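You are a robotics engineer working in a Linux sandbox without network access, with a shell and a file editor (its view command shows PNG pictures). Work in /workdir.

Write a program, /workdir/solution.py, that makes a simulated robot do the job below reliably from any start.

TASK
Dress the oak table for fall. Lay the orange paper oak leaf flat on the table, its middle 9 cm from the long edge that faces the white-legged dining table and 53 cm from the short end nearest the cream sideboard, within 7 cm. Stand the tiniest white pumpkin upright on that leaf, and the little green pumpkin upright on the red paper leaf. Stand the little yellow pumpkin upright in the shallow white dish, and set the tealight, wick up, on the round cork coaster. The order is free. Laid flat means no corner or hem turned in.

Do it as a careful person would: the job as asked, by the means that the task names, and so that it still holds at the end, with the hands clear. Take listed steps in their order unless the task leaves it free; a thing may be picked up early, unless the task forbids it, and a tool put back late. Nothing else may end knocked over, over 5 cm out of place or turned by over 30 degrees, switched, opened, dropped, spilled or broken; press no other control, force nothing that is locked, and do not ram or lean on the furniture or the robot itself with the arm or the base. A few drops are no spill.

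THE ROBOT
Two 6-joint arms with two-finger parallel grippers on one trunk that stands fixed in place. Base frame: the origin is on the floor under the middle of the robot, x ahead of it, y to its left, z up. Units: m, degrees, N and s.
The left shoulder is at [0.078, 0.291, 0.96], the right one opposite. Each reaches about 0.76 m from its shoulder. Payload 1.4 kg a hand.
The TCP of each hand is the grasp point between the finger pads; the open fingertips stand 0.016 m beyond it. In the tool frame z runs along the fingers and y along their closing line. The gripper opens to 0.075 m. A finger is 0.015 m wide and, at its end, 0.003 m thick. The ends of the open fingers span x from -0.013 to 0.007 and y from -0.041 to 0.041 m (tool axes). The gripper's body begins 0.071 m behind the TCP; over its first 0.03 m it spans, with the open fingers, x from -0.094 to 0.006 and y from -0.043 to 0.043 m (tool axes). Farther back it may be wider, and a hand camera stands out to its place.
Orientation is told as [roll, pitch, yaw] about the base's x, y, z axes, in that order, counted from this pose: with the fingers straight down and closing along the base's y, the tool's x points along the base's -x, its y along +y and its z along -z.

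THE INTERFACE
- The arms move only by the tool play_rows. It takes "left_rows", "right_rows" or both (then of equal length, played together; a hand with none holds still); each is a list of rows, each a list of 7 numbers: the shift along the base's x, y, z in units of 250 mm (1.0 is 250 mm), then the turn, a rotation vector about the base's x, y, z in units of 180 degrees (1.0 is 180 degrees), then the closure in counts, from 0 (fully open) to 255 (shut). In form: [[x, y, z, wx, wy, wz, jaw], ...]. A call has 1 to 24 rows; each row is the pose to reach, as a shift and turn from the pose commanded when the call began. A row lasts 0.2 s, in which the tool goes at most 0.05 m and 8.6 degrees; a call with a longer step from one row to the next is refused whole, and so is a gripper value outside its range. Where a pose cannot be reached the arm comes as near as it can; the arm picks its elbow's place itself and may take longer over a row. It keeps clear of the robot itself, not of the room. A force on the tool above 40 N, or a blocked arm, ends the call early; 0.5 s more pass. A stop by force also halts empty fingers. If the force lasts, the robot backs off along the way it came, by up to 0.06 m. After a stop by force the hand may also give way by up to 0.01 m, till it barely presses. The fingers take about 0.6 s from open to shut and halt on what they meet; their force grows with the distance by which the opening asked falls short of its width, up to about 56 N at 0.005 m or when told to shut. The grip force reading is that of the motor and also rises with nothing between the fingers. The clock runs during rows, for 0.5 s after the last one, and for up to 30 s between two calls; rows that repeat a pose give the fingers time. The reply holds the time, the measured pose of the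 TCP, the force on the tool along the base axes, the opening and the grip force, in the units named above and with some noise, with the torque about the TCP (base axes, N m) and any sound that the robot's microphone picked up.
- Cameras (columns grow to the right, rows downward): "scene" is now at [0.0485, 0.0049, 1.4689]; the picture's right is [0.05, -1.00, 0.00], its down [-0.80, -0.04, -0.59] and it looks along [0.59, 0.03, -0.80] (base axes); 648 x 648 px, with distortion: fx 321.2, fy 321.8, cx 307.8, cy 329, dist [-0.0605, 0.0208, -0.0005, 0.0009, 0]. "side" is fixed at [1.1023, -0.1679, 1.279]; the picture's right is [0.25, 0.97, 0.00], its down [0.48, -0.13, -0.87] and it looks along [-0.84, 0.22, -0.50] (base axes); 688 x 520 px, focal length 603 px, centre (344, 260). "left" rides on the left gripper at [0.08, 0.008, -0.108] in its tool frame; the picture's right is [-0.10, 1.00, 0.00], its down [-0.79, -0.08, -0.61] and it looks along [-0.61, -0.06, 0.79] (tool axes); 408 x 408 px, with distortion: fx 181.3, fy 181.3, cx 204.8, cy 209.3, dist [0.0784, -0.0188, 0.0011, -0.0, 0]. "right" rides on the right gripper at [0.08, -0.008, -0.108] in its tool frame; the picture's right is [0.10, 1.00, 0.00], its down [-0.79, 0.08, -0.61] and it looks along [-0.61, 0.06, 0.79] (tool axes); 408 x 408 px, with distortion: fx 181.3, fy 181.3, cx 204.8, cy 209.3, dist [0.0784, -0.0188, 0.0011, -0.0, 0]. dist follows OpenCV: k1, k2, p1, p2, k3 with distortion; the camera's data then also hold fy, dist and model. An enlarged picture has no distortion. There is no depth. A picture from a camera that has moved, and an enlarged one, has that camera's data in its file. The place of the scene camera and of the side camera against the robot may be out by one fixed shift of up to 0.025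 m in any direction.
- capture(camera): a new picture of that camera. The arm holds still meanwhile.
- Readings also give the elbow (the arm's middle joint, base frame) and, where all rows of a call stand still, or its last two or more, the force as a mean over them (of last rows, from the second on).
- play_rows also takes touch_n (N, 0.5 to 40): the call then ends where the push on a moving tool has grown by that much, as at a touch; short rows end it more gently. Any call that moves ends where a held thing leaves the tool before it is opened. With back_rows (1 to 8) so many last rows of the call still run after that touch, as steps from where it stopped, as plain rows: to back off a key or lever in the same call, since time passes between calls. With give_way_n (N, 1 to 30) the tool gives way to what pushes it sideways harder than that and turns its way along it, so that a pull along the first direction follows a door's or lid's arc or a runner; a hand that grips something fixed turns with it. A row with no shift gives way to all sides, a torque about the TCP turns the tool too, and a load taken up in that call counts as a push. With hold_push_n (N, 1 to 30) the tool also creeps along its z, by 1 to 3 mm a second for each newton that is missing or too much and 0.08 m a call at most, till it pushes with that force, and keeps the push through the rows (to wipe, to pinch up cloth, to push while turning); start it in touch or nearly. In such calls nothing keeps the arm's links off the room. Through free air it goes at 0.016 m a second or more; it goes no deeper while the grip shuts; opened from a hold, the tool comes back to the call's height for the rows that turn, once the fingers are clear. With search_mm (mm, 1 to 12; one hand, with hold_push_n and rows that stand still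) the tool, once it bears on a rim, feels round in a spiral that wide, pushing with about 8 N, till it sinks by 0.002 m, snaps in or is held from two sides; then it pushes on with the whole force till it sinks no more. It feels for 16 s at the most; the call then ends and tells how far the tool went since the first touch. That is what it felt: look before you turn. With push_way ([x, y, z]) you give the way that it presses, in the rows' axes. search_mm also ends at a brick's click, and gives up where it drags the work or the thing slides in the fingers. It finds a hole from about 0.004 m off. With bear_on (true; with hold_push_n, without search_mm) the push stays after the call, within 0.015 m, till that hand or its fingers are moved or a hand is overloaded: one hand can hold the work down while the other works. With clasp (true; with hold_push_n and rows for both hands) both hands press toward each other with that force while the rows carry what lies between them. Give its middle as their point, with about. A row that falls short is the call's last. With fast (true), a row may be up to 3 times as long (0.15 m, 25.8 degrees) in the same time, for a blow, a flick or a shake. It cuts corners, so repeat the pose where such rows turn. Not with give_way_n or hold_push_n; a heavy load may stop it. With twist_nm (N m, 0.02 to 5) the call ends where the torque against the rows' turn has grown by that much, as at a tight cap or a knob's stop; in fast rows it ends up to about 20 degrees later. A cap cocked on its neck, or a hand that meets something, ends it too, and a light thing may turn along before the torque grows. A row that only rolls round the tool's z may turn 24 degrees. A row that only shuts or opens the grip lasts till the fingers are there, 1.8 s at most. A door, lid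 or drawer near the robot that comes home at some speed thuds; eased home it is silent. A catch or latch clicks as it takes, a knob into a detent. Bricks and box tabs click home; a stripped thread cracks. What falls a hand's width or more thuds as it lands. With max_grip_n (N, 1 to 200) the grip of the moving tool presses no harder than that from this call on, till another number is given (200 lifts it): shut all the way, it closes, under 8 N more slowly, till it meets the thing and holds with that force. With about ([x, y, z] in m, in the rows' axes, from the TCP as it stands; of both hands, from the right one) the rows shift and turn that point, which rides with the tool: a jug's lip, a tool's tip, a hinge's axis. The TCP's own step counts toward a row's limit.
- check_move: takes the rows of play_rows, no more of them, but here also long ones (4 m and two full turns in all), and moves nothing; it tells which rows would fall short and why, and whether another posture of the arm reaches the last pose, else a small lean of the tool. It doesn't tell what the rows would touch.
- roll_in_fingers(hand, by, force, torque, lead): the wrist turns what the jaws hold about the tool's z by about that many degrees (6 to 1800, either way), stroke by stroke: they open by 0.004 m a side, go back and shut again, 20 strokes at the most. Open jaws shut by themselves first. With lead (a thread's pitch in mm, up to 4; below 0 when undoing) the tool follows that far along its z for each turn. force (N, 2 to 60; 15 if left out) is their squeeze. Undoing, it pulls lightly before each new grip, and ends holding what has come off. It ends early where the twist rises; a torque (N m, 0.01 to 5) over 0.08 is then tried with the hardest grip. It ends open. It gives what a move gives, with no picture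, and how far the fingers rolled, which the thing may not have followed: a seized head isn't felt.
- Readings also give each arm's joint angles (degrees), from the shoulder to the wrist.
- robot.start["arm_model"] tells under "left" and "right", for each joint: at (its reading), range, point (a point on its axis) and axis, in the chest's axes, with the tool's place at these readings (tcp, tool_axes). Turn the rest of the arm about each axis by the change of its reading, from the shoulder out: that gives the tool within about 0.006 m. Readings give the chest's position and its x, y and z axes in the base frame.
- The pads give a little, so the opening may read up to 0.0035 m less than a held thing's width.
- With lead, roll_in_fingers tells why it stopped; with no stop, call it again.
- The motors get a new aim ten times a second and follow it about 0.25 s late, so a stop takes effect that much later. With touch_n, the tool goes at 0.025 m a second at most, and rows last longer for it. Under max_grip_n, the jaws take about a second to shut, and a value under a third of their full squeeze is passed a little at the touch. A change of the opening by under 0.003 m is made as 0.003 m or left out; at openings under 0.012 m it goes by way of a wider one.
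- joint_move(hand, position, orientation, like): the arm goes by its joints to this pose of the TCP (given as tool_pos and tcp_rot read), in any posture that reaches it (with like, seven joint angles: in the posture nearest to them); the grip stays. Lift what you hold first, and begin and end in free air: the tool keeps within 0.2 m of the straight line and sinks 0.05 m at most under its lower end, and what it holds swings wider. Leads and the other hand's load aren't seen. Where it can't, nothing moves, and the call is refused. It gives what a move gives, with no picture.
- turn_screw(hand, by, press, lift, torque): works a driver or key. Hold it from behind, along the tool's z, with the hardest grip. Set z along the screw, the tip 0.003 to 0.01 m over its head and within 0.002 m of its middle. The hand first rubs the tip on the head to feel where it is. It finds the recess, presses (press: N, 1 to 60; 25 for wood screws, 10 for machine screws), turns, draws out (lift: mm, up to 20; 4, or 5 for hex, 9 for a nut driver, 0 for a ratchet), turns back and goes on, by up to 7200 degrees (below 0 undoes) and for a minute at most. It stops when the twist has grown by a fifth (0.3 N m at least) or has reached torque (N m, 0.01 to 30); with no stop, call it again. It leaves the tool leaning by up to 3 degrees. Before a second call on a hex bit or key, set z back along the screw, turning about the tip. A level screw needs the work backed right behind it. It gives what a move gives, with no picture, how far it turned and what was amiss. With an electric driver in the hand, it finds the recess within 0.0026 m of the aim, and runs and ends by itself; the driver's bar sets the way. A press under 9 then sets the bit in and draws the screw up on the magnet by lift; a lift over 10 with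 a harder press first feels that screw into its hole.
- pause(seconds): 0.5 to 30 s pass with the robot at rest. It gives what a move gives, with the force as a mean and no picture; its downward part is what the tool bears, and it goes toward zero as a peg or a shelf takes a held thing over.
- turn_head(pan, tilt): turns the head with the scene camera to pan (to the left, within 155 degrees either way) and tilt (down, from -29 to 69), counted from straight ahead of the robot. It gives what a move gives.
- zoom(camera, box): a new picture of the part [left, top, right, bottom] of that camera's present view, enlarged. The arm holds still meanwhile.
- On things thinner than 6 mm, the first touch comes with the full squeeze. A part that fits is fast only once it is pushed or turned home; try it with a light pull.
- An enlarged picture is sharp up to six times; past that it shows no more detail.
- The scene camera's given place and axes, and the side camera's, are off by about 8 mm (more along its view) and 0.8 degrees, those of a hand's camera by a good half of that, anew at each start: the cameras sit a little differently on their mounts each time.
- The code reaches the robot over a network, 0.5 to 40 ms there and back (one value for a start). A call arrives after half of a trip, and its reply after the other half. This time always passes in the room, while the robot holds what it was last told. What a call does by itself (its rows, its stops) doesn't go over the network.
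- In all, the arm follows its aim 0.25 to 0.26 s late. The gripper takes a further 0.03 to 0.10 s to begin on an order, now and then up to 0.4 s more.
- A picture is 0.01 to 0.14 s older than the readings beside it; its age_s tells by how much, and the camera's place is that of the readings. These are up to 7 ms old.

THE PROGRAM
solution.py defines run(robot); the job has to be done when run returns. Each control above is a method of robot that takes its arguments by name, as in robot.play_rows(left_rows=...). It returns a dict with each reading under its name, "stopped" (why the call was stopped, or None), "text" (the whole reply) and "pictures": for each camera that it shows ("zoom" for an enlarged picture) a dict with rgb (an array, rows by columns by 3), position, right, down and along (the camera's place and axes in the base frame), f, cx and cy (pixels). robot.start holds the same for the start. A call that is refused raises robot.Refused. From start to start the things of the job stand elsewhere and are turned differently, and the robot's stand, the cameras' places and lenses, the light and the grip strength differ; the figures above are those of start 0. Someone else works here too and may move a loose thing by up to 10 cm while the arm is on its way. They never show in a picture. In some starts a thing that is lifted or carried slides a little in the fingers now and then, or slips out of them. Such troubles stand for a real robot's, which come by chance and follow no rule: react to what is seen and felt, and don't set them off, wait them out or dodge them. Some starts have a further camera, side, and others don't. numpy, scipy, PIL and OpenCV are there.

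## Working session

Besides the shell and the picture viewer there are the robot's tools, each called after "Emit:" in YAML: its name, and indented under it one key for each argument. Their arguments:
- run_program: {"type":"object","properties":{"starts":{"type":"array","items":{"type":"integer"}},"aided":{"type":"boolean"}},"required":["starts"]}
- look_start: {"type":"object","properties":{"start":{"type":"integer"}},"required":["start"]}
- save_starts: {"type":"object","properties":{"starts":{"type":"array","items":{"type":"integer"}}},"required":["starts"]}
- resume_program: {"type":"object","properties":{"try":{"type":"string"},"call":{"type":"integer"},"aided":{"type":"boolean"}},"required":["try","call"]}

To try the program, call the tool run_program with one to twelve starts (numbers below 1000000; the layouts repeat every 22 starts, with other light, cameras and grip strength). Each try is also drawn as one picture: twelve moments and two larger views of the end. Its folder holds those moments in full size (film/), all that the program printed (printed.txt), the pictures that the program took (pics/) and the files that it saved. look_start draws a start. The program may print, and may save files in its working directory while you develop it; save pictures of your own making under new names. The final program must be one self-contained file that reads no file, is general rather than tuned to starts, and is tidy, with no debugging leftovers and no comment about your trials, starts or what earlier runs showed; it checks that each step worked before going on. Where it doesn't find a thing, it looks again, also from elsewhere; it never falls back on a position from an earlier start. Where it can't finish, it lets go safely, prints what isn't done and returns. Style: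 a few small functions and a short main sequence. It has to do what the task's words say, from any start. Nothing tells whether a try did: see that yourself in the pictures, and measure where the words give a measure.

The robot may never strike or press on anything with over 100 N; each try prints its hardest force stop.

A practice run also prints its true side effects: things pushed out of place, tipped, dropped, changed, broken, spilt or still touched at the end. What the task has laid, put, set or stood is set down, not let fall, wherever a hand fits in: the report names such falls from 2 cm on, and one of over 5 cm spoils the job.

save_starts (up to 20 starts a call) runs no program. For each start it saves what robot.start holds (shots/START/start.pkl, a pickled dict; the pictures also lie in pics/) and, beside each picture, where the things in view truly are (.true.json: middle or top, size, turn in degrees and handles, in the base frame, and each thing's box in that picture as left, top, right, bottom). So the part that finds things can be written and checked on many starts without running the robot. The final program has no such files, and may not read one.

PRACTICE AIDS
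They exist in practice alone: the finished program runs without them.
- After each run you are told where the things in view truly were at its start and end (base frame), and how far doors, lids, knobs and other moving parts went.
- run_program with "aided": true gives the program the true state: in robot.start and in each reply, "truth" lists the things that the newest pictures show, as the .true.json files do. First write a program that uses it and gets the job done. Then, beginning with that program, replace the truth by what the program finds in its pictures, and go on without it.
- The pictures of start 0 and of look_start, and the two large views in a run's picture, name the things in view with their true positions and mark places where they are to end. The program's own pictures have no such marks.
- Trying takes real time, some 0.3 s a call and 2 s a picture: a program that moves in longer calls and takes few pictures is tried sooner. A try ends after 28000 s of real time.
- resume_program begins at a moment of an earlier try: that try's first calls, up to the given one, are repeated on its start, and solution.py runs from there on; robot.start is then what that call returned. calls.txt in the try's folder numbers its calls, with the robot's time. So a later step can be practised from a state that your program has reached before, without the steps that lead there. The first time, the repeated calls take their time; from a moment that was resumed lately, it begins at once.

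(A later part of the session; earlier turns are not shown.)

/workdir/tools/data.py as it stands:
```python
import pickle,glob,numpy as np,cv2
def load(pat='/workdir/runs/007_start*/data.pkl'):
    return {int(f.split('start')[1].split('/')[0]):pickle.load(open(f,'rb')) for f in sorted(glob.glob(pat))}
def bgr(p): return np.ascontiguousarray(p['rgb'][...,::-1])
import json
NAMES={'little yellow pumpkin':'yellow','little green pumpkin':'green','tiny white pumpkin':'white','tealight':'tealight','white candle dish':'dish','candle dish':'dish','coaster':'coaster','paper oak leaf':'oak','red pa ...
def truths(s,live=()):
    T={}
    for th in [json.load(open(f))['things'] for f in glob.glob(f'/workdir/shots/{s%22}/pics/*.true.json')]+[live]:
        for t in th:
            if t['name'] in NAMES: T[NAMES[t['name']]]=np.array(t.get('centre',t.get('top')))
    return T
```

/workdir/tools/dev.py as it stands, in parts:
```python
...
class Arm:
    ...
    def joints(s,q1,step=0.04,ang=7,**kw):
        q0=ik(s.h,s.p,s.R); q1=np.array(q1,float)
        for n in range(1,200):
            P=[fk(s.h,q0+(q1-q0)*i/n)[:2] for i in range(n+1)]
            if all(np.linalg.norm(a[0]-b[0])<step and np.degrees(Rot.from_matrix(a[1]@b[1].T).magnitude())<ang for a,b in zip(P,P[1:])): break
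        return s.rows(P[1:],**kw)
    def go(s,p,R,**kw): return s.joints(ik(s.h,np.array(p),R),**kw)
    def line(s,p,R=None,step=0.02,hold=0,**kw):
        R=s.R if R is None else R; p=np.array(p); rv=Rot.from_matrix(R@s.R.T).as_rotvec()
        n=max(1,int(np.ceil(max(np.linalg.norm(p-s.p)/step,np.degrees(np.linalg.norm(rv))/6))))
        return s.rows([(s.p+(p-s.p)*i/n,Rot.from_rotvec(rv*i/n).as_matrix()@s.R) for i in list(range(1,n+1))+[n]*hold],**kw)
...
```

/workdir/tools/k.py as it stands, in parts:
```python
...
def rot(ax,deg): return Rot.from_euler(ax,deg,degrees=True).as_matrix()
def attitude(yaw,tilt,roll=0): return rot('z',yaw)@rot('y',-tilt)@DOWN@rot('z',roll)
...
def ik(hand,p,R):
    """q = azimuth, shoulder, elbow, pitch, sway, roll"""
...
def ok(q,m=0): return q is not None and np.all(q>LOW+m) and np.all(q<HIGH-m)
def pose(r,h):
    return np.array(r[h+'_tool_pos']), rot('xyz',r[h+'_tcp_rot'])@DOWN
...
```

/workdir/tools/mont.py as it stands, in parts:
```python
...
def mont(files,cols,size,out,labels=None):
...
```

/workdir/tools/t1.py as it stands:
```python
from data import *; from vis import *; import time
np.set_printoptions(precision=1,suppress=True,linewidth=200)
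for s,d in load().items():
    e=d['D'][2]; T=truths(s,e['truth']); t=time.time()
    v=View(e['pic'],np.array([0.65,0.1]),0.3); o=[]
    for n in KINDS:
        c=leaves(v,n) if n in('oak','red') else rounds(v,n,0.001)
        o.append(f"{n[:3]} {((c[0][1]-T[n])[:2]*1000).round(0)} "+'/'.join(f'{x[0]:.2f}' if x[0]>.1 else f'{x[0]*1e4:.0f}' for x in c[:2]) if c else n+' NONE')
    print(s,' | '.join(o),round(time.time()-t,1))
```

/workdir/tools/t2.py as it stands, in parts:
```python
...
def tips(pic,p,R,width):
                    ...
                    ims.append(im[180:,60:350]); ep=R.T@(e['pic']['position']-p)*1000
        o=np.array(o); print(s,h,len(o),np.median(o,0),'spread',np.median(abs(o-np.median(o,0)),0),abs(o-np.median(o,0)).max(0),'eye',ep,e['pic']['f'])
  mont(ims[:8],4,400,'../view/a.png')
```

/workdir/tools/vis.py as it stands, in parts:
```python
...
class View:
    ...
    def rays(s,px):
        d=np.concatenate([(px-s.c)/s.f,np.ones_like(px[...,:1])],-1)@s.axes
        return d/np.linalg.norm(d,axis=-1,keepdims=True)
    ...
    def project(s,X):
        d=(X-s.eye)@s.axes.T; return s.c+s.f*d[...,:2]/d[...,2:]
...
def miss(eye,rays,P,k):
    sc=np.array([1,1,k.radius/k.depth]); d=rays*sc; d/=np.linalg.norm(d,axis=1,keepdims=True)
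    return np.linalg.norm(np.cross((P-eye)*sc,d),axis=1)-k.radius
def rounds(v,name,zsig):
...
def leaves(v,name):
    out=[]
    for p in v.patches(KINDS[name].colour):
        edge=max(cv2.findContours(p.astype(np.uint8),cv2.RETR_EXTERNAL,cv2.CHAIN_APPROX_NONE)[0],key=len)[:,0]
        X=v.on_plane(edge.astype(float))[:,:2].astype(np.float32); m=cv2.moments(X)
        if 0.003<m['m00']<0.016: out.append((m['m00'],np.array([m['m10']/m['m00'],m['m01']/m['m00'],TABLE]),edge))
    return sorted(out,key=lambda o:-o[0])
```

View /workdir/view/a.png

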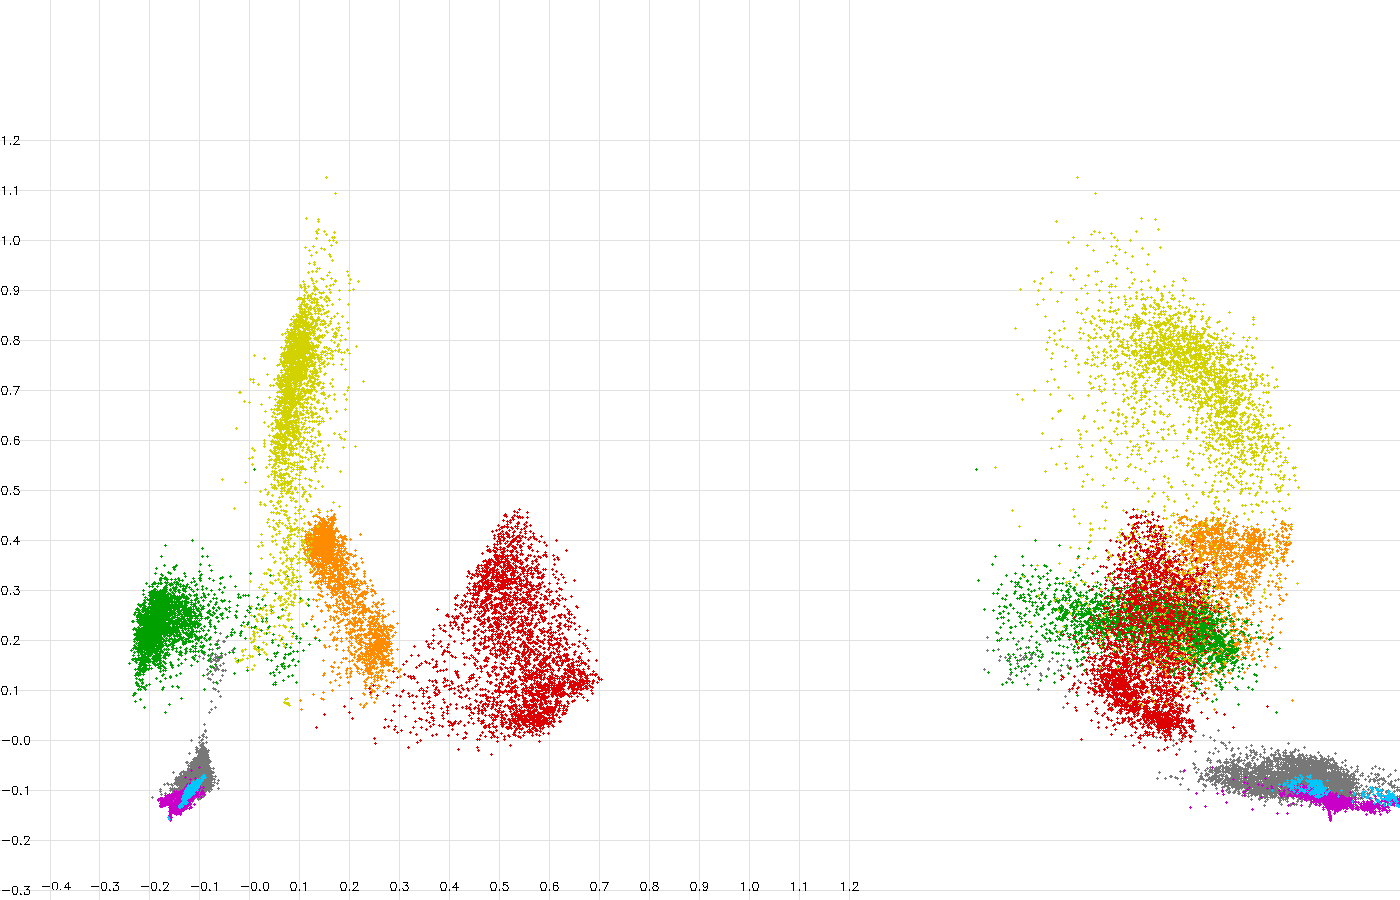

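```bash
cd /workdir/tools; sed -i 's/^        o=np.array(o); print/        if not o: continue\n        o=np.array(o); print/' t2.py; python3 t2.py | tail -8 | cut -c1-70
cat > t3.py <<'E'
from data import *; from vis import *; from k import *; from t2 import tips
np.set_printoptions(precision=1,suppress=True,linewidth=200)
def true_pose(e,T,shift):
    """rotation about the TCP and TCP shift that make the picture agree with the truth"""
    p,R=e['pose']; v=View(e['pic'],T[NAMES[e['tag']]],0.25,shift); obs=[]
    for n,k in KINDS.items():
        c=leaves(v,n) if n in('oak','red') else [x for x in rounds(v,n,0.05) if x[0]>0.7]
        c=[x for x in c if np.linalg.norm(x[1]-T[n])<0.09]
        if c and n not in ('oak','red'): obs.append((n,v.rays(c[0][2].astype(float)),np.r_[T[n][:2],TABLE+k.level],c[0][1]))
    if len(obs)<3: return None
    def res(x):
        Q=Rot.from_rotvec(x[:3]).as_matrix(); eye=p+x[3:]+Q@(v.eye-p)
        return np.concatenate([miss(eye,r@Q.T,P,KINDS[n])/np.sqrt(len(r))/0.0015 for n,r,P,_ in obs]+[x[:3]/0.3,x[3:]/0.05])
    f=least_squares(res,np.zeros(6),x_scale=0.01)
    return f.x,f.cost,obs
if __name__=='__main__':
  for s,d in load().items():
    if s not in (1,4,10,19): continue
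    for h in SIDE:
        E=[e for e in d['D'] if e.get('hand')==h]
        if not E: continue
        o=[e['pose'][1].T@tips(e['pic'],*e['pose'],e['width'])[2] for e in E if not e['full'] and e['tag']!='paper oak leaf']
        sh=np.median(o,0)-[-0.003,0,0.003]
        for e in E:
            if not e['full']: continue
            p,R=e['pose']; r=true_pose(e,truths(s,e['truth']),R@sh)
            if r is None: continue
            q=ik(h,p,R); Z=rot('z',q[0]); x=r[0]; Q=Rot.from_rotvec(x[:3]).as_matrix()
            print(s,h[0],e['tag'][-14:-8].ljust(6),len(r[2]),f'{r[1]:.1f}','q',q.round(0),'rot',np.degrees(Z.T@x[:3]),'tcp',Z.T@x[3:]*1000)
E
python3 t3.py
```

```text
36 left 6 [-6.6 -4.1  4.7 -0.2] spread [0.2 0.1 0.1 0. ] [0.3 0.4 0.4 
36 right 4 [ 0.6 -4.6 -0.2 -1. ] spread [2.3 0.5 2.6 0.7] [10.4  5.1  
4 left 7 [-8.6  1.7  8.9 -0.3] spread [0.3 0.2 0.2 0. ] [ 7.6  2.6 10.
4 right 4 [-7.6 -1.7  4.6 -0.2] spread [0.5 0.2 0.2 0. ] [9.6 0.4 5.  
43 left 6 [-6.9 -0.2  5.7  0.5] spread [0.1 0.  0.1 0. ] [0.4 0.2 0.1 
43 right 4 [-3.8 -8.8 -4.4 -0.3] spread [3.  0.2 2.4 1.3] [ 6.  11.7  
6 left 6 [-5.5 -5.1  5.6  0. ] spread [0.1 0.2 0.1 0. ] [0.9 0.3 0.6 0
6 right 4 [-7.6  3.3  6.7 -0.2] spread [4.  0.3 1.6 1.2] [ 6.4  0.6  9
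1 l  green 4 2.8 q [-17.  42.  59.  65.  -0.  -0.] rot [ 0.7 -1.8  0.6] tcp [ 1.3  1.9 -0.9]
1 r        5 3.2 q [34. 37. 67. 61. -0.  0.] rot [ 1.6 -0.9 -1.3] tcp [-1.1 -1.6 -7.3]
10 l yellow 4 4.7 q [-13.  -5. 121.  49.   0.  -0.] rot [-0.1 -3.3  0.4] tcp [ 0.2 -4.7  5.9]
10 l yellow 3 4.5 q [-13.   0. 127.  37.   0.   0.] rot [-1.2 -3.5  0.6] tcp [ 0.8 -2.5  5.2]
10 l  green 3 1.6 q [-16.  56.  43.  65.   0.  -0.] rot [-0.5 -2.7  0.7] tcp [-1.2 -4.   4. ]
10 r  white 3 4.6 q [27. 47. 56. 42. -0. -0.] rot [-0.5  3.7 -1.6] tcp [-25.5 -10.4   1.5]
10 r  white 3 5.5 q [27. 54. 53. 38.  0. -0.] rot [-0.1  3.3 -1.5] tcp [-25.3 -11.6  -0.5]
19 l te can 4 1.2 q [ 21. -13. 127.  50.  -0.   0.] rot [ 0.3 -3.  -1.6] tcp [-0.2  4.3  1.7]
19 l  white 3 1.4 q [ 7. 18. 94. 52. -0.  0.] rot [-0.6 -2.8 -2. ] tcp [-2.8  7.2  4.4]
19 l  white 3 1.3 q [ 7. 22. 99. 43. -0.  0.] rot [-0.7 -2.8 -2. ] tcp [-2.9  6.1  4.2]
19 l        3 0.8 q [-1. 31. 77. 58.  0. -0.] rot [ 0.  -1.8 -1.7] tcp [-1.5  1.3  3.2]
4 l  green 3 1.5 q [-16.  48.  66.  17.  -0.  -0.] rot [ 0.9 -0.5 -0.3] tcp [-3.   0.4  4. ]
4 l  white 3 1.2 q [-31.  45.  63.  32.  -0.  -0.] rot [ 0.8 -0.5 -0.6] tcp [-2.4 -2.5  0.6]
4 l  white 3 5.7 q [-31.  53.  59.  29.  -0.  -0.] rot [ 0.2 -0.4 -1.5] tcp [-6.2  1.7  2.6]
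4 r  white 3 1.2 q [28. 45. 59. 41. -0.  1.] rot [ 0.1 -2.9  0. ] tcp [-1.7  2.9  5.2]
4 r  white 3 2.4 q [28. 52. 57. 37. -0.  1.] rot [-0.5 -3.1 -0.2] tcp [-2.3  5.4  3.7]
```

View /workdir/view/a.png

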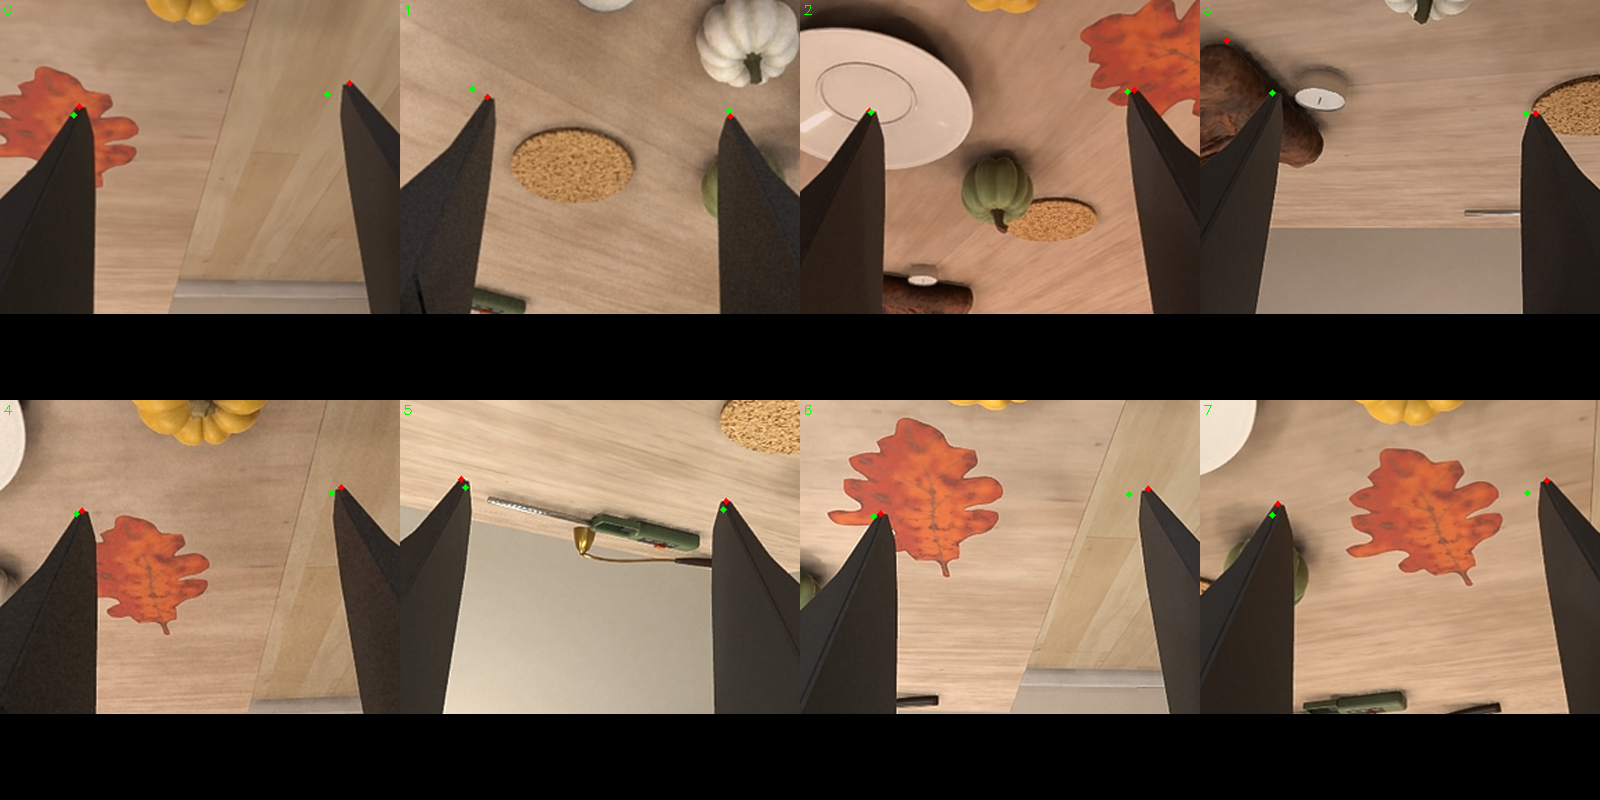

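```bash
cd /workdir
cat > solution.py <<'E'
import os, sys, time, pickle
sys.path.insert(0,'/workdir/tools')
from dev import *
def run(robot):
    L,A=Arm(robot,'left'),Arm(robot,'right'); D=[]
    L.joints([120,-30,110,70,0,0])
    robot.turn_head(pan=0,tilt=60)
    for p,R in (([0.36,-0.02,1.0],attitude(90,30)@rot('z',0)),([0.38,0.03,1.0],attitude(40,20,-60)),([0.36,0.0,1.02],attitude(45,70,90)),([0.42,0.0,1.12],attitude(40,80,0))):
        if not ok(ik('right',np.array(p),R)): print('skip',p,ik('right',np.array(p),R)); continue
        A.go(p,R)
        r=robot.zoom(camera='scene',box=[170,110,530,470]); D.append((r['pictures']['zoom'],pose(A.r,'right')))
        r=robot.capture(camera='side'); D.append((r['pictures']['side'],pose(A.r,'right')))
    pickle.dump(D,open('data.pkl','wb'))
    A.joints([20,-10,95,70,0,0])
    R=attitude(25,65); A.jaw=0
    A.go([0.58,-0.07,0.88],R)
    def j(t): print(t,'z',A.r['right_tool_pos'][2],'dq',(ik('right',*pose(A.r,'right'))-ik('right',A.p,A.R)).round(2),A.r['right_wrist_force'],A.r['right_torque'])
    j('go')
    for i in range(12):
        A.line(A.p-[0,0,0.007]); j(A.p[2].round(3))
        if A.r['right_tool_pos'][2]-A.p[2]>0.022: break
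    robot.capture(camera='side')
    A.line([0.58,-0.07,0.88]); j('up')
    for d in ([0,.004,0],[0,.004,0],[0,.004,0],[0,-.004,0],[0,-.004,0],[0,-.004,0],[0,-.004,0]):
        A.line(A.p+d); j(d)
E
```

```text
(no output)
```

Emit:
run_program:
  starts: [0]

```text
start 0: the program ran to its end; ended at 40 s after 37 calls; force stops 0; side effects: none; picture: runs/008_start0/film.png
truly, at the start (base frame, m): paper oak leaf middle [0.424, -0.299, 0.78], its own corners [[0.509, -0.343, 0.78], [0.404, -0.233, 0.78], [0.36, -0.301, 0.78], [0.448, -0.361, 0.78]], 100% lying open; table edge near the pumpkin candle top [0.42, -0.12, 0.78], turned 180.0 degrees; tiny white pumpkin middle [0.453, 0.013, 0.806], turned -94.0 degrees; tealight middle [0.683, -0.103, 0.788], turned -140.0 degrees; coaster top [0.66, 0.05, 0.786], turned 180.0 degrees; little green pumpkin middle [0.675, 0.156, 0.813], turned 115.0 degrees; red paper leaf middle [0.615, 0.29, 0.78], its own corners [[0.708, 0.31, 0.78], [0.556, 0.325, 0.78], [0.568, 0.246, 0.78], [0.672, 0.256, 0.78]], 100% lying open; little yellow pumpkin middle [0.447, 0.357, 0.811], turned 5.0 degrees; candle dish top [0.43, 0.17, 0.786], turned 180.0 degrees; white candle dish middle [0.43, 0.17, 0.79], turned 180.0 degrees; coaster middle [0.66, 0.05, 0.783], turned 180.0 degrees
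truly, at the end (base frame, m): paper oak leaf middle [0.424, -0.299, 0.78], its own corners [[0.509, -0.343, 0.78], [0.404, -0.233, 0.78], [0.36, -0.301, 0.78], [0.448, -0.361, 0.78]], 100% lying open; table edge near the pumpkin candle top [0.42, -0.12, 0.78], turned 180.0 degrees; tiny white pumpkin middle [0.453, 0.013, 0.806], turned -94.0 degrees; tealight middle [0.683, -0.103, 0.788], turned -140.0 degrees; coaster top [0.66, 0.05, 0.786], turned 180.0 degrees; little green pumpkin middle [0.675, 0.156, 0.813], turned 115.0 degrees; red paper leaf middle [0.615, 0.29, 0.78], its own corners [[0.708, 0.31, 0.78], [0.556, 0.325, 0.78], [0.568, 0.246, 0.78], [0.672, 0.256, 0.78]], 100% lying open; little yellow pumpkin middle [0.447, 0.357, 0.811], turned 5.0 degrees; candle dish top [0.43, 0.17, 0.786], turned 180.0 degrees; coaster middle [0.66, 0.05, 0.783], turned 180.0 degrees; brown carved bookend middle [0.604, -0.328, 0.878], turned 180.0 degrees; white candle dish middle [0.43, 0.17, 0.79], turned 180.0 degrees; thin coverless book middle [0.607, -0.461, 0.865], turned 180.0 degrees; lighter trigger middle [0.953, 0.074, 0.789], slid to -0.0 (shut 0.0, open 0.009); glue-stained coverless book middle [0.608, -0.49, 0.86], turned 180.0 degrees; green candle lighter middle [0.958, 0.04, 0.79], turned -90.0 degrees
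truly, parts that move: lighter trigger slides from 0 (shut) to 9 (open) mm: -0 at the start, -0 to -0 on the way, -0 at the end
go z 0.8873 dq [-0.37 -0.78 -0.23  0.51  0.07 -0.02] [-2.8, -1.6, 3.1] [-0.04, 0.08, -0.02]
0.873 z 0.8797 dq [-0.36 -0.64 -0.41  0.65  0.07  0.03] [1.3, 1.2, 2.7] [-0.07, 0.12, -0.04]
0.866 z 0.8724 dq [-0.35 -0.6  -0.4   0.6   0.06  0.03] [0.2, -0.2, 2.2] [-0.06, 0.07, -0.04]
0.859 z 0.8654 dq [-0.34 -0.67 -0.38  0.75  0.05  0.03] [0.4, -0.8, 2.6] [-0.08, 0.1, -0.03]
0.852 z 0.8586 dq [-0.29 -0.7  -0.4   0.8   0.    0.05] [-1.4, -0.9, 2.7] [-0.08, 0.06, -0.01]
0.845 z 0.8507 dq [-0.31 -0.61 -0.29  0.6   0.02  0.05] [-2.2, -1.0, 2.4] [-0.04, 0.09, -0.04]
0.838 z 0.8435 dq [-0.26 -0.51 -0.44  0.64 -0.03  0.07] [-1.9, -1.7, 2.5] [-0.05, 0.09, -0.03]
0.831 z 0.8363 dq [-0.26 -0.45 -0.61  0.86 -0.02  0.06] [0.3, -0.1, 2.0] [-0.06, 0.11, -0.02]
0.824 z 0.8304 dq [-0.2  -0.59 -0.47  0.66 -0.08  0.09] [-0.7, -1.1, 3.3] [-0.08, 0.07, -0.02]
0.817 z 0.8236 dq [-0.15 -0.73 -0.26  0.59 -0.03  0.07] [-0.7, -0.2, 2.5] [-0.02, 0.06, 0.01]
0.81 z 0.8203 dq [-0.12 -1.23 -0.23  0.87 -0.07  0.05] [-2.4, -1.8, 6.9] [-0.56, 1.13, -0.03]
0.803 z 0.8199 dq [-0.11 -2.37 -0.25  2.11 -0.08  0.05] [-5.3, -3.3, 10.5] [-0.66, 1.32, 0.09]
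0.796 z 0.8194 dq [-0.14 -3.47 -0.16  3.13 -0.05  0.04] [-7.8, -4.7, 15.2] [-1.04, 2.12, -0.06]
up z 0.871 dq [-0.23  0.69  0.59 -0.48  0.13  0.01] [0.5, 0.2, -2.1] [0.04, -0.08, -0.01]
[0, 0.004, 0] z 0.8723 dq [-0.11  0.43  0.87 -0.69  0.28 -0.1 ] [-2.5, -1.7, -1.5] [0.02, -0.09, 0.03]
[0, 0.004, 0] z 0.876 dq [-0.32  0.15  0.69 -0.63  0.57 -0.23] [-1.9, -2.8, 0.0] [-0.04, -0.02, 0.08]
[0, 0.004, 0] z 0.8785 dq [-0.26 -0.13  0.66 -0.53  0.42 -0.19] [-6.4, -3.6, 1.0] [0.05, -0.06, 0.07]
[0, -0.004, 0] z 0.8789 dq [-0.1   0.13  0.19 -0.41  0.29 -0.08] [-1.7, -0.9, -0.8] [0.03, -0.03, -0.02]
[0, -0.004, 0] z 0.879 dq [ 0.15  0.4  -0.33 -0.18 -0.12  0.15] [1.9, 1.5, -1.1] [-0.01, -0.03, -0.04]
[0, -0.004, 0] z 0.8768 dq [ 0.08  0.64 -0.41 -0.03 -0.02  0.28] [2.8, 1.5, -2.4] [-0.03, 0.02, -0.04]
[0, -0.004, 0] z 0.873 dq [ 0.21  0.95 -0.45  0.29 -0.22  0.42] [4.1, 2.4, -1.6] [-0.01, 0.04, -0.04]
```

```bash
cd /workdir/tools; cat > t4.py <<'E'
from data import *; from k import *; from mont import mont
D=pickle.load(open('../runs/008_start0/data.pkl','rb'))
def model(w):
    S=[]
    for sg in (-1,1):
        y=sg*w/2
        S+=[(-0.003,y+sg*.002,0.009,.007),(-0.006,y+sg*.002,-0.005,.008),(-0.002,y+sg*.002,-0.025,.008),(-0.02,y+sg*.002,-0.025,.008),(-0.002,y,-0.05,.008),(-0.04,y,-0.048,.008),(-0.06,y,-0.058,.008),(-0.087,y,-0.066,.008)]
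    for x in (-0.012,-0.044,-0.076):
        for y in (-0.025,0.025): S.append((x,y,-0.088,0.02))
    S+=[(-0.044,0,z,0.031) for z in (-0.12,-0.15,-0.18,-0.21)]
    S+=[(0.086,0,-0.115,0.018),(0.055,0,-0.12,0.008),(0.025,0,-0.125,0.008)]
    return np.array(S)
ims=[]
for pic,(p,R) in D:
    im=cv2.resize(bgr(pic),None,fx=2,fy=2,interpolation=cv2.INTER_CUBIC); im=(255*(im/255.)**0.6).astype(np.uint8)
    ax=np.array([pic['right'],pic['down'],pic['along']]); U=[]
    for s in model(0.075):
        d=ax@(p+R@s[:3]-pic['position']); u=2*(np.array([pic['cx'],pic['cy']])+pic['f']*d[:2]/d[2]); U.append(u)
        cv2.circle(im,tuple(u.astype(int)),int(2*pic['f']*s[3]/d[2]),(0,255,0),1)
    c=np.mean(U,0).astype(int); h=int(2*pic['f']*0.19/d[2]); im=cv2.copyMakeBorder(im,600,600,600,600,0)
    ims.append(im[600+c[1]-h:600+c[1]+h,600+c[0]-h:600+c[0]+h])
mont(ims,4,480,'../view/a.png')
E
python3 t4.py
```

```text
(no output)
```

View /workdir/view/a.png

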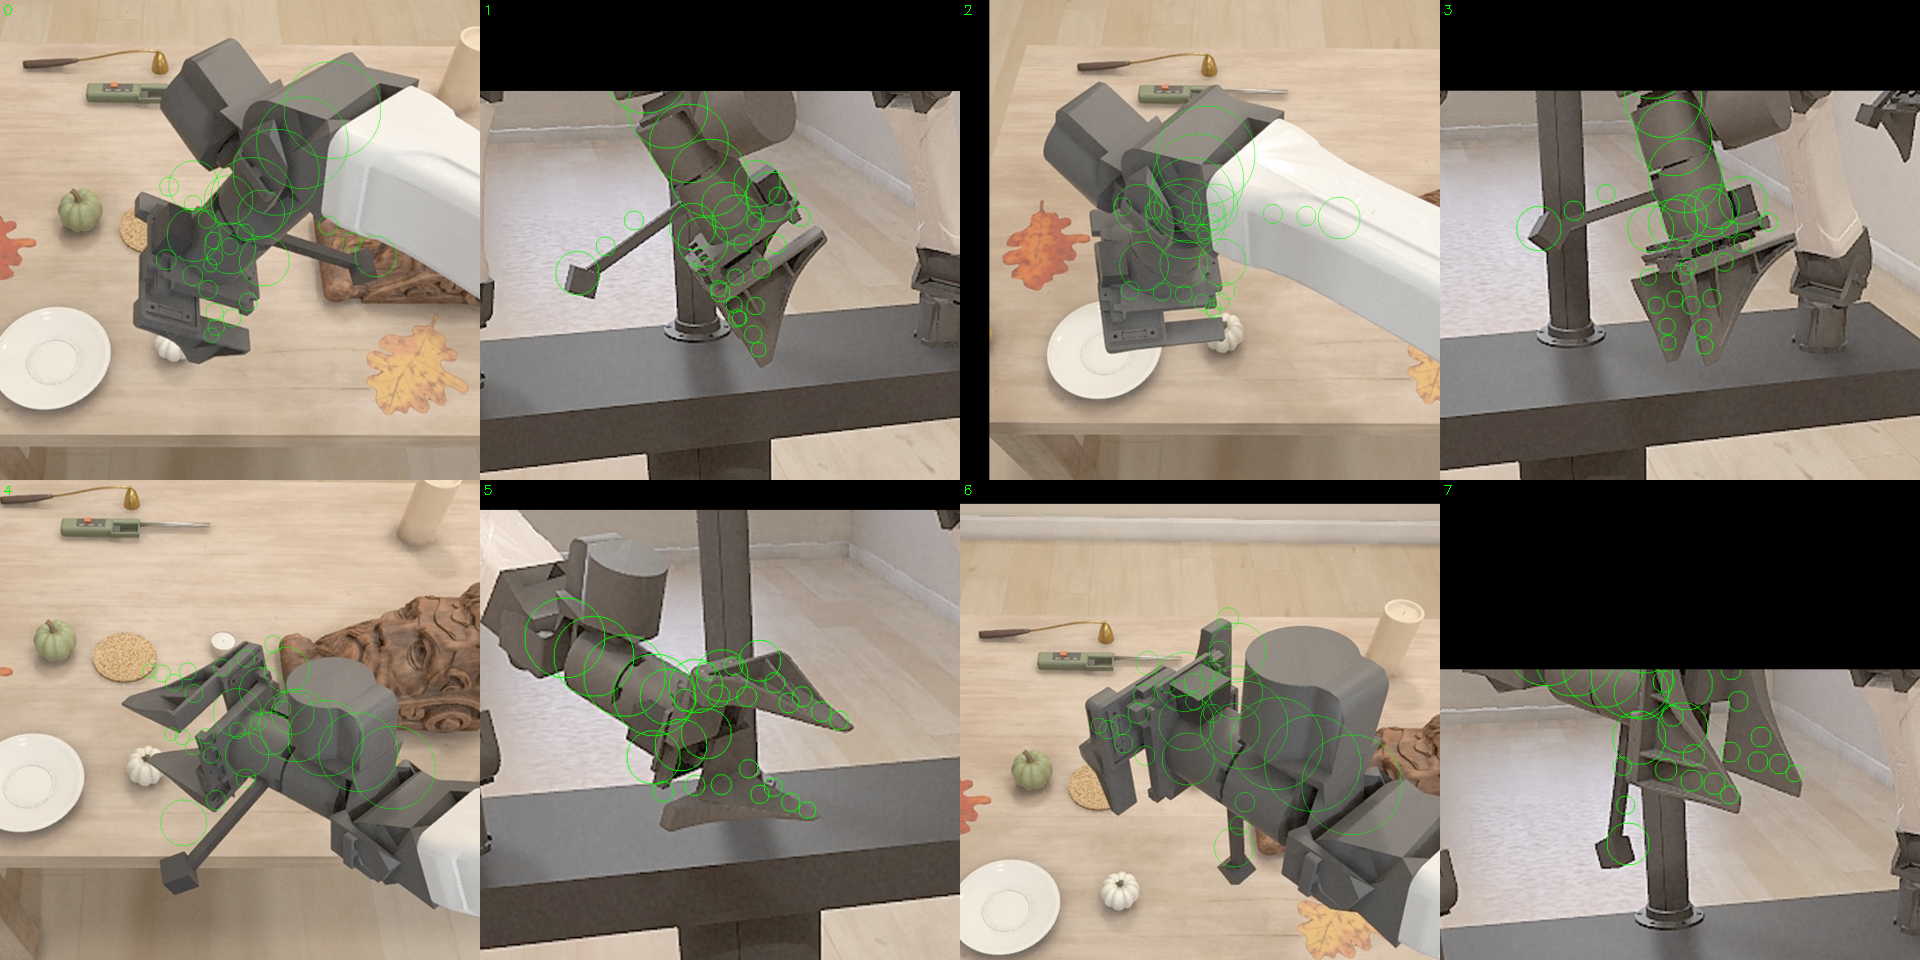

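```bash
cd /workdir/tools; cat > t5.py <<'E'
from data import *; from vis import *; from k import *; from t2 import tips; from mont import mont
np.set_printoptions(precision=4,suppress=True,linewidth=200)
A=load()
def calibrated(s,e):
    T=truths(s,e['truth']); v=View(e['pic'],np.array([0.65,0.1]),0.3); obs=[]
    for n,k in KINDS.items():
        c=[] if n in('oak','red') else rounds(v,n,0.001)
        if c: obs.append((n,v.rays(c[0][2].astype(float)),np.r_[T[n][:2],TABLE+k.level]))
    def res(x):
        Q=Rot.from_rotvec(x[:3]).as_matrix()
        return np.concatenate([miss(v.eye+x[3:],r@Q.T,P,KINDS[n])/np.sqrt(len(r))/0.001 for n,r,P in obs]+[x[:3]/0.01,x[3:]/0.02])
    x=least_squares(res,np.zeros(6),x_scale=0.01).x
    v.eye=v.eye+x[3:]; v.axes=v.axes@Rot.from_rotvec(x[:3]).as_matrix().T
    return v,x
if __name__=='__main__':
    for s in A: x=calibrated(s,A[s]['D'][2])[1]; print(s,np.degrees(x[:3]).round(1),(x[3:]*1000).round(0))
    e=[e for e in A[15]['D'] if e.get('hand')=='left' and e['full']][0]; p,R=e['pose']
    v=View(e['pic'],p,0.3,R@np.array([0.003,-0.0025,-0.003]))
    ys,zs=np.meshgrid(np.arange(-0.1,0.1,0.0004),np.arange(0.03,-0.11,-0.0004))
    U=v.project(p+np.dstack([ys*0+0.006,ys,zs])@R.T).astype(np.float32)
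    im=cv2.remap(bgr(e['pic']),U[...,0],U[...,1],cv2.INTER_CUBIC); im=(255*(im/255.)**0.5).astype(np.uint8)
    for y in np.arange(-0.1,0.1,0.02): cv2.line(im,(int((y+0.1)/0.0004),0),(int((y+0.1)/0.0004),999),(0,160,0)); cv2.putText(im,f'{y:.2f}',(int((y+0.1)/0.0004),30),0,.35,(0,0,255))
    for z in np.arange(-0.1,0.03,0.02): cv2.line(im,(0,int((0.03-z)/0.0004)),(999,int((0.03-z)/0.0004)),(0,160,0)); cv2.putText(im,f'{z:.2f}',(0,int((0.03-z)/0.0004)),0,.35,(0,0,255))
    ims=[im]
    for s,z in ((15,0.78),(15,0.893)):
        v,_=calibrated(s,A[s]['D'][1]); ys,xs=np.meshgrid(np.arange(0.7,-0.7,-0.002),np.arange(1.3,-0.1,-0.002))
        U=v.project(np.dstack([xs,ys,xs*0+z])).astype(np.float32); im=cv2.remap(bgr(A[s]['D'][1]['pic']),U[...,0],U[...,1],cv2.INTER_CUBIC)
        for g in np.arange(-0.7,1.4,0.1):
            cv2.line(im,(int((0.7-g)/.002),0),(int((0.7-g)/.002),999),(0,160,0)); cv2.line(im,(0,int((1.3-g)/.002)),(999,int((1.3-g)/.002)),(0,160,0))
            cv2.putText(im,f'{g:.1f}',(int((0.7-g)/.002),30),0,.35,(0,0,255)); cv2.putText(im,f'{g:.1f}',(0,int((1.3-g)/.002)),0,.35,(0,0,255))
        ims.append(im)
    mont(ims,3,640,'../view/a.png')
E
python3 t5.py
```

```text
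1 [ 0.4  0.3 -0.2] [-20.   5.  13.]
10 [0.6 0.  0.2] [10.  6.  2.]
15 [ 0.5 -0.1 -0. ] [-28.  -2.  14.]
19 [ 0.4 -0.2 -0.3] [-11. -10.   2.]
36 [ 0.2 -0.1 -0.7] [-7.  3. -1.]
4 [ 0.5 -0.4 -0.5] [-1. -6.  8.]
43 [ 0.1 -0.5 -0.3] [ -1. -11.  20.]
6 [-0.1 -0.7  0.5] [  7.  19. -19.]
```

View /workdir/view/a.png

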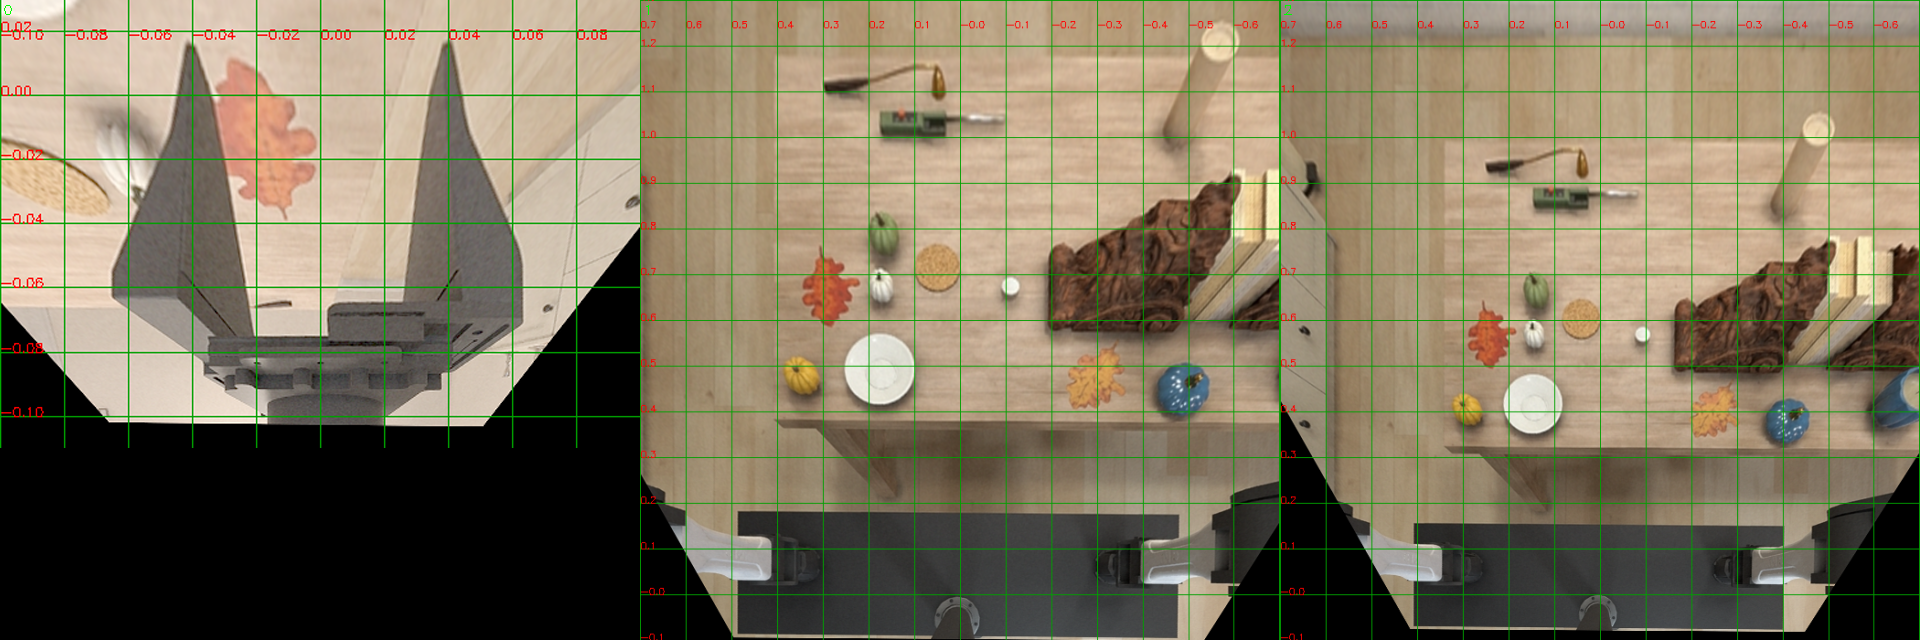

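```bash
cd /workdir
cd tools; cat > t6.py <<'E'
from data import *; from vis import *; from mont import mont
import time
np.set_printoptions(precision=3,suppress=True,linewidth=200)
def sample(v,img,X,fill=np.nan):
    U=v.project(X).astype(np.float32); return cv2.remap(img,U[...,0],U[...,1],cv2.INTER_LINEAR,borderValue=(fill,)*3)
def edges(v,places):
    mid=places.mean(0); tone=v.tone.astype(np.float32).copy(); tone[(tone[...,2]<-0.9)|(np.hypot(tone[...,0],tone[...,1])>0.15)]=np.nan
    tone=tone*np.float32([3,3,1])
    def steps(along,across,span,reach):
        t=np.arange((places-mid).dot(across).max()+0.015,reach,0.002)
        X=mid+t[:,None,None]*across+span[None,:,None]*along
        S=sample(v,tone,X); return t[2:-2],np.nan_to_num(S[:-4]-S[4:])
    best=(0,)
    az=np.degrees(np.arctan2(mid[1],mid[0]))
    for ang in np.radians(np.arange(az-70,az+70,1.0)):
        inward=np.array([np.cos(ang),np.sin(ang),0]); right=np.array([np.sin(ang),-np.cos(ang),0])
        t,D=steps(right,-inward,np.arange(-0.3,0.7,0.01),0.45)
        if len(t)<3: continue
        sc=np.clip(D[...,2],-0.08,0.08).mean(1); i=sc.argmax()
        if sc[i]>best[0]: best=(sc[i],t[i],inward,right,np.degrees(ang))
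    sc,near,inward,right,ang=best
    t,D=steps(inward,-right,np.arange(0.02,0.6,0.005)-near,0.6)
    prof=np.linalg.norm(np.clip(D,-0.1,0.1).mean(1),axis=1)
    i=np.argmax(prof>0.5*prof.max()); i+=prof[i:i+6].argmax()
    return mid-near*inward-t[i]*right,inward,right,sc,ang,prof,i
if __name__=='__main__':
  for s,d in load().items():
    for k in (1,2):
        e=d['D'][k]; T=truths(s,e['truth']); v=View(e['pic'],np.array([0.65,0.1]),0.3); P={}
        for n in KINDS:
            c=leaves(v,n) if n in('oak','red') else rounds(v,n,0.001)
            if c: P[n]=c[0][1]
        bias=np.mean([P[n]-T[n] for n in P],0); pl=np.array(list(P.values())); pl[:,2]=TABLE; t=time.time()
        c,inw,r,sc,ang,prof,i=edges(v,pl)
        print(s,k,len(P),((c+0.09*inw+0.53*r-bias-T['goal'])[:2]*1000).round(),round(sc,3),round(ang,1),'before',prof[:max(i-5,1)].max().round(3),'at',prof[i].round(3),'max',prof.max().round(3),round(time.time()-t,2))
E
python3 t6.py
```

```text
1 1 8 [ 2. -5.] 0.079 -0.1 before 0.007 at 0.087 max 0.116 0.1
1 2 8 [ 6. -6.] 0.068 -0.1 before 0.005 at 0.096 max 0.096 0.1
10 1 8 [ 1. -1.] 0.077 43.8 before 0.017 at 0.138 max 0.138 0.1
10 2 8 [ 4. -5.] 0.077 44.8 before 0.015 at 0.136 max 0.136 0.12
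15 1 8 [ 4. -9.] 0.078 -0.6 before 0.011 at 0.088 max 0.137 0.08
15 2 8 [ 4. -8.] 0.074 -0.7 before 0.01 at 0.096 max 0.096 0.08
19 1 8 [2. 1.] 0.064 44.7 before 0.014 at 0.032 max 0.045 0.1
19 2 7 [3. 3.] 0.066 44.5 before 0.012 at 0.04 max 0.053 0.1
36 1 8 [ 3. -1.] 0.076 0.1 before 0.012 at 0.113 max 0.113 0.11
36 2 8 [ 3. -1.] 0.074 0.1 before 0.012 at 0.12 max 0.12 0.11
4 1 8 [ 4. -9.] 0.076 0.1 before 0.009 at 0.104 max 0.104 0.1
4 2 8 [ 5. -9.] 0.076 0.0 before 0.008 at 0.111 max 0.111 0.08
43 1 8 [  6. -14.] 0.074 0.1 before 0.009 at 0.094 max 0.115 0.1
43 2 8 [  5. -12.] 0.072 0.1 before 0.008 at 0.094 max 0.094 0.12
6 1 8 [-5.  8.] 0.076 -1.2 before 0.013 at 0.092 max 0.119 0.1
6 2 8 [-5. 10.] 0.07 -1.3 before 0.011 at 0.098 max 0.098 0.11
```

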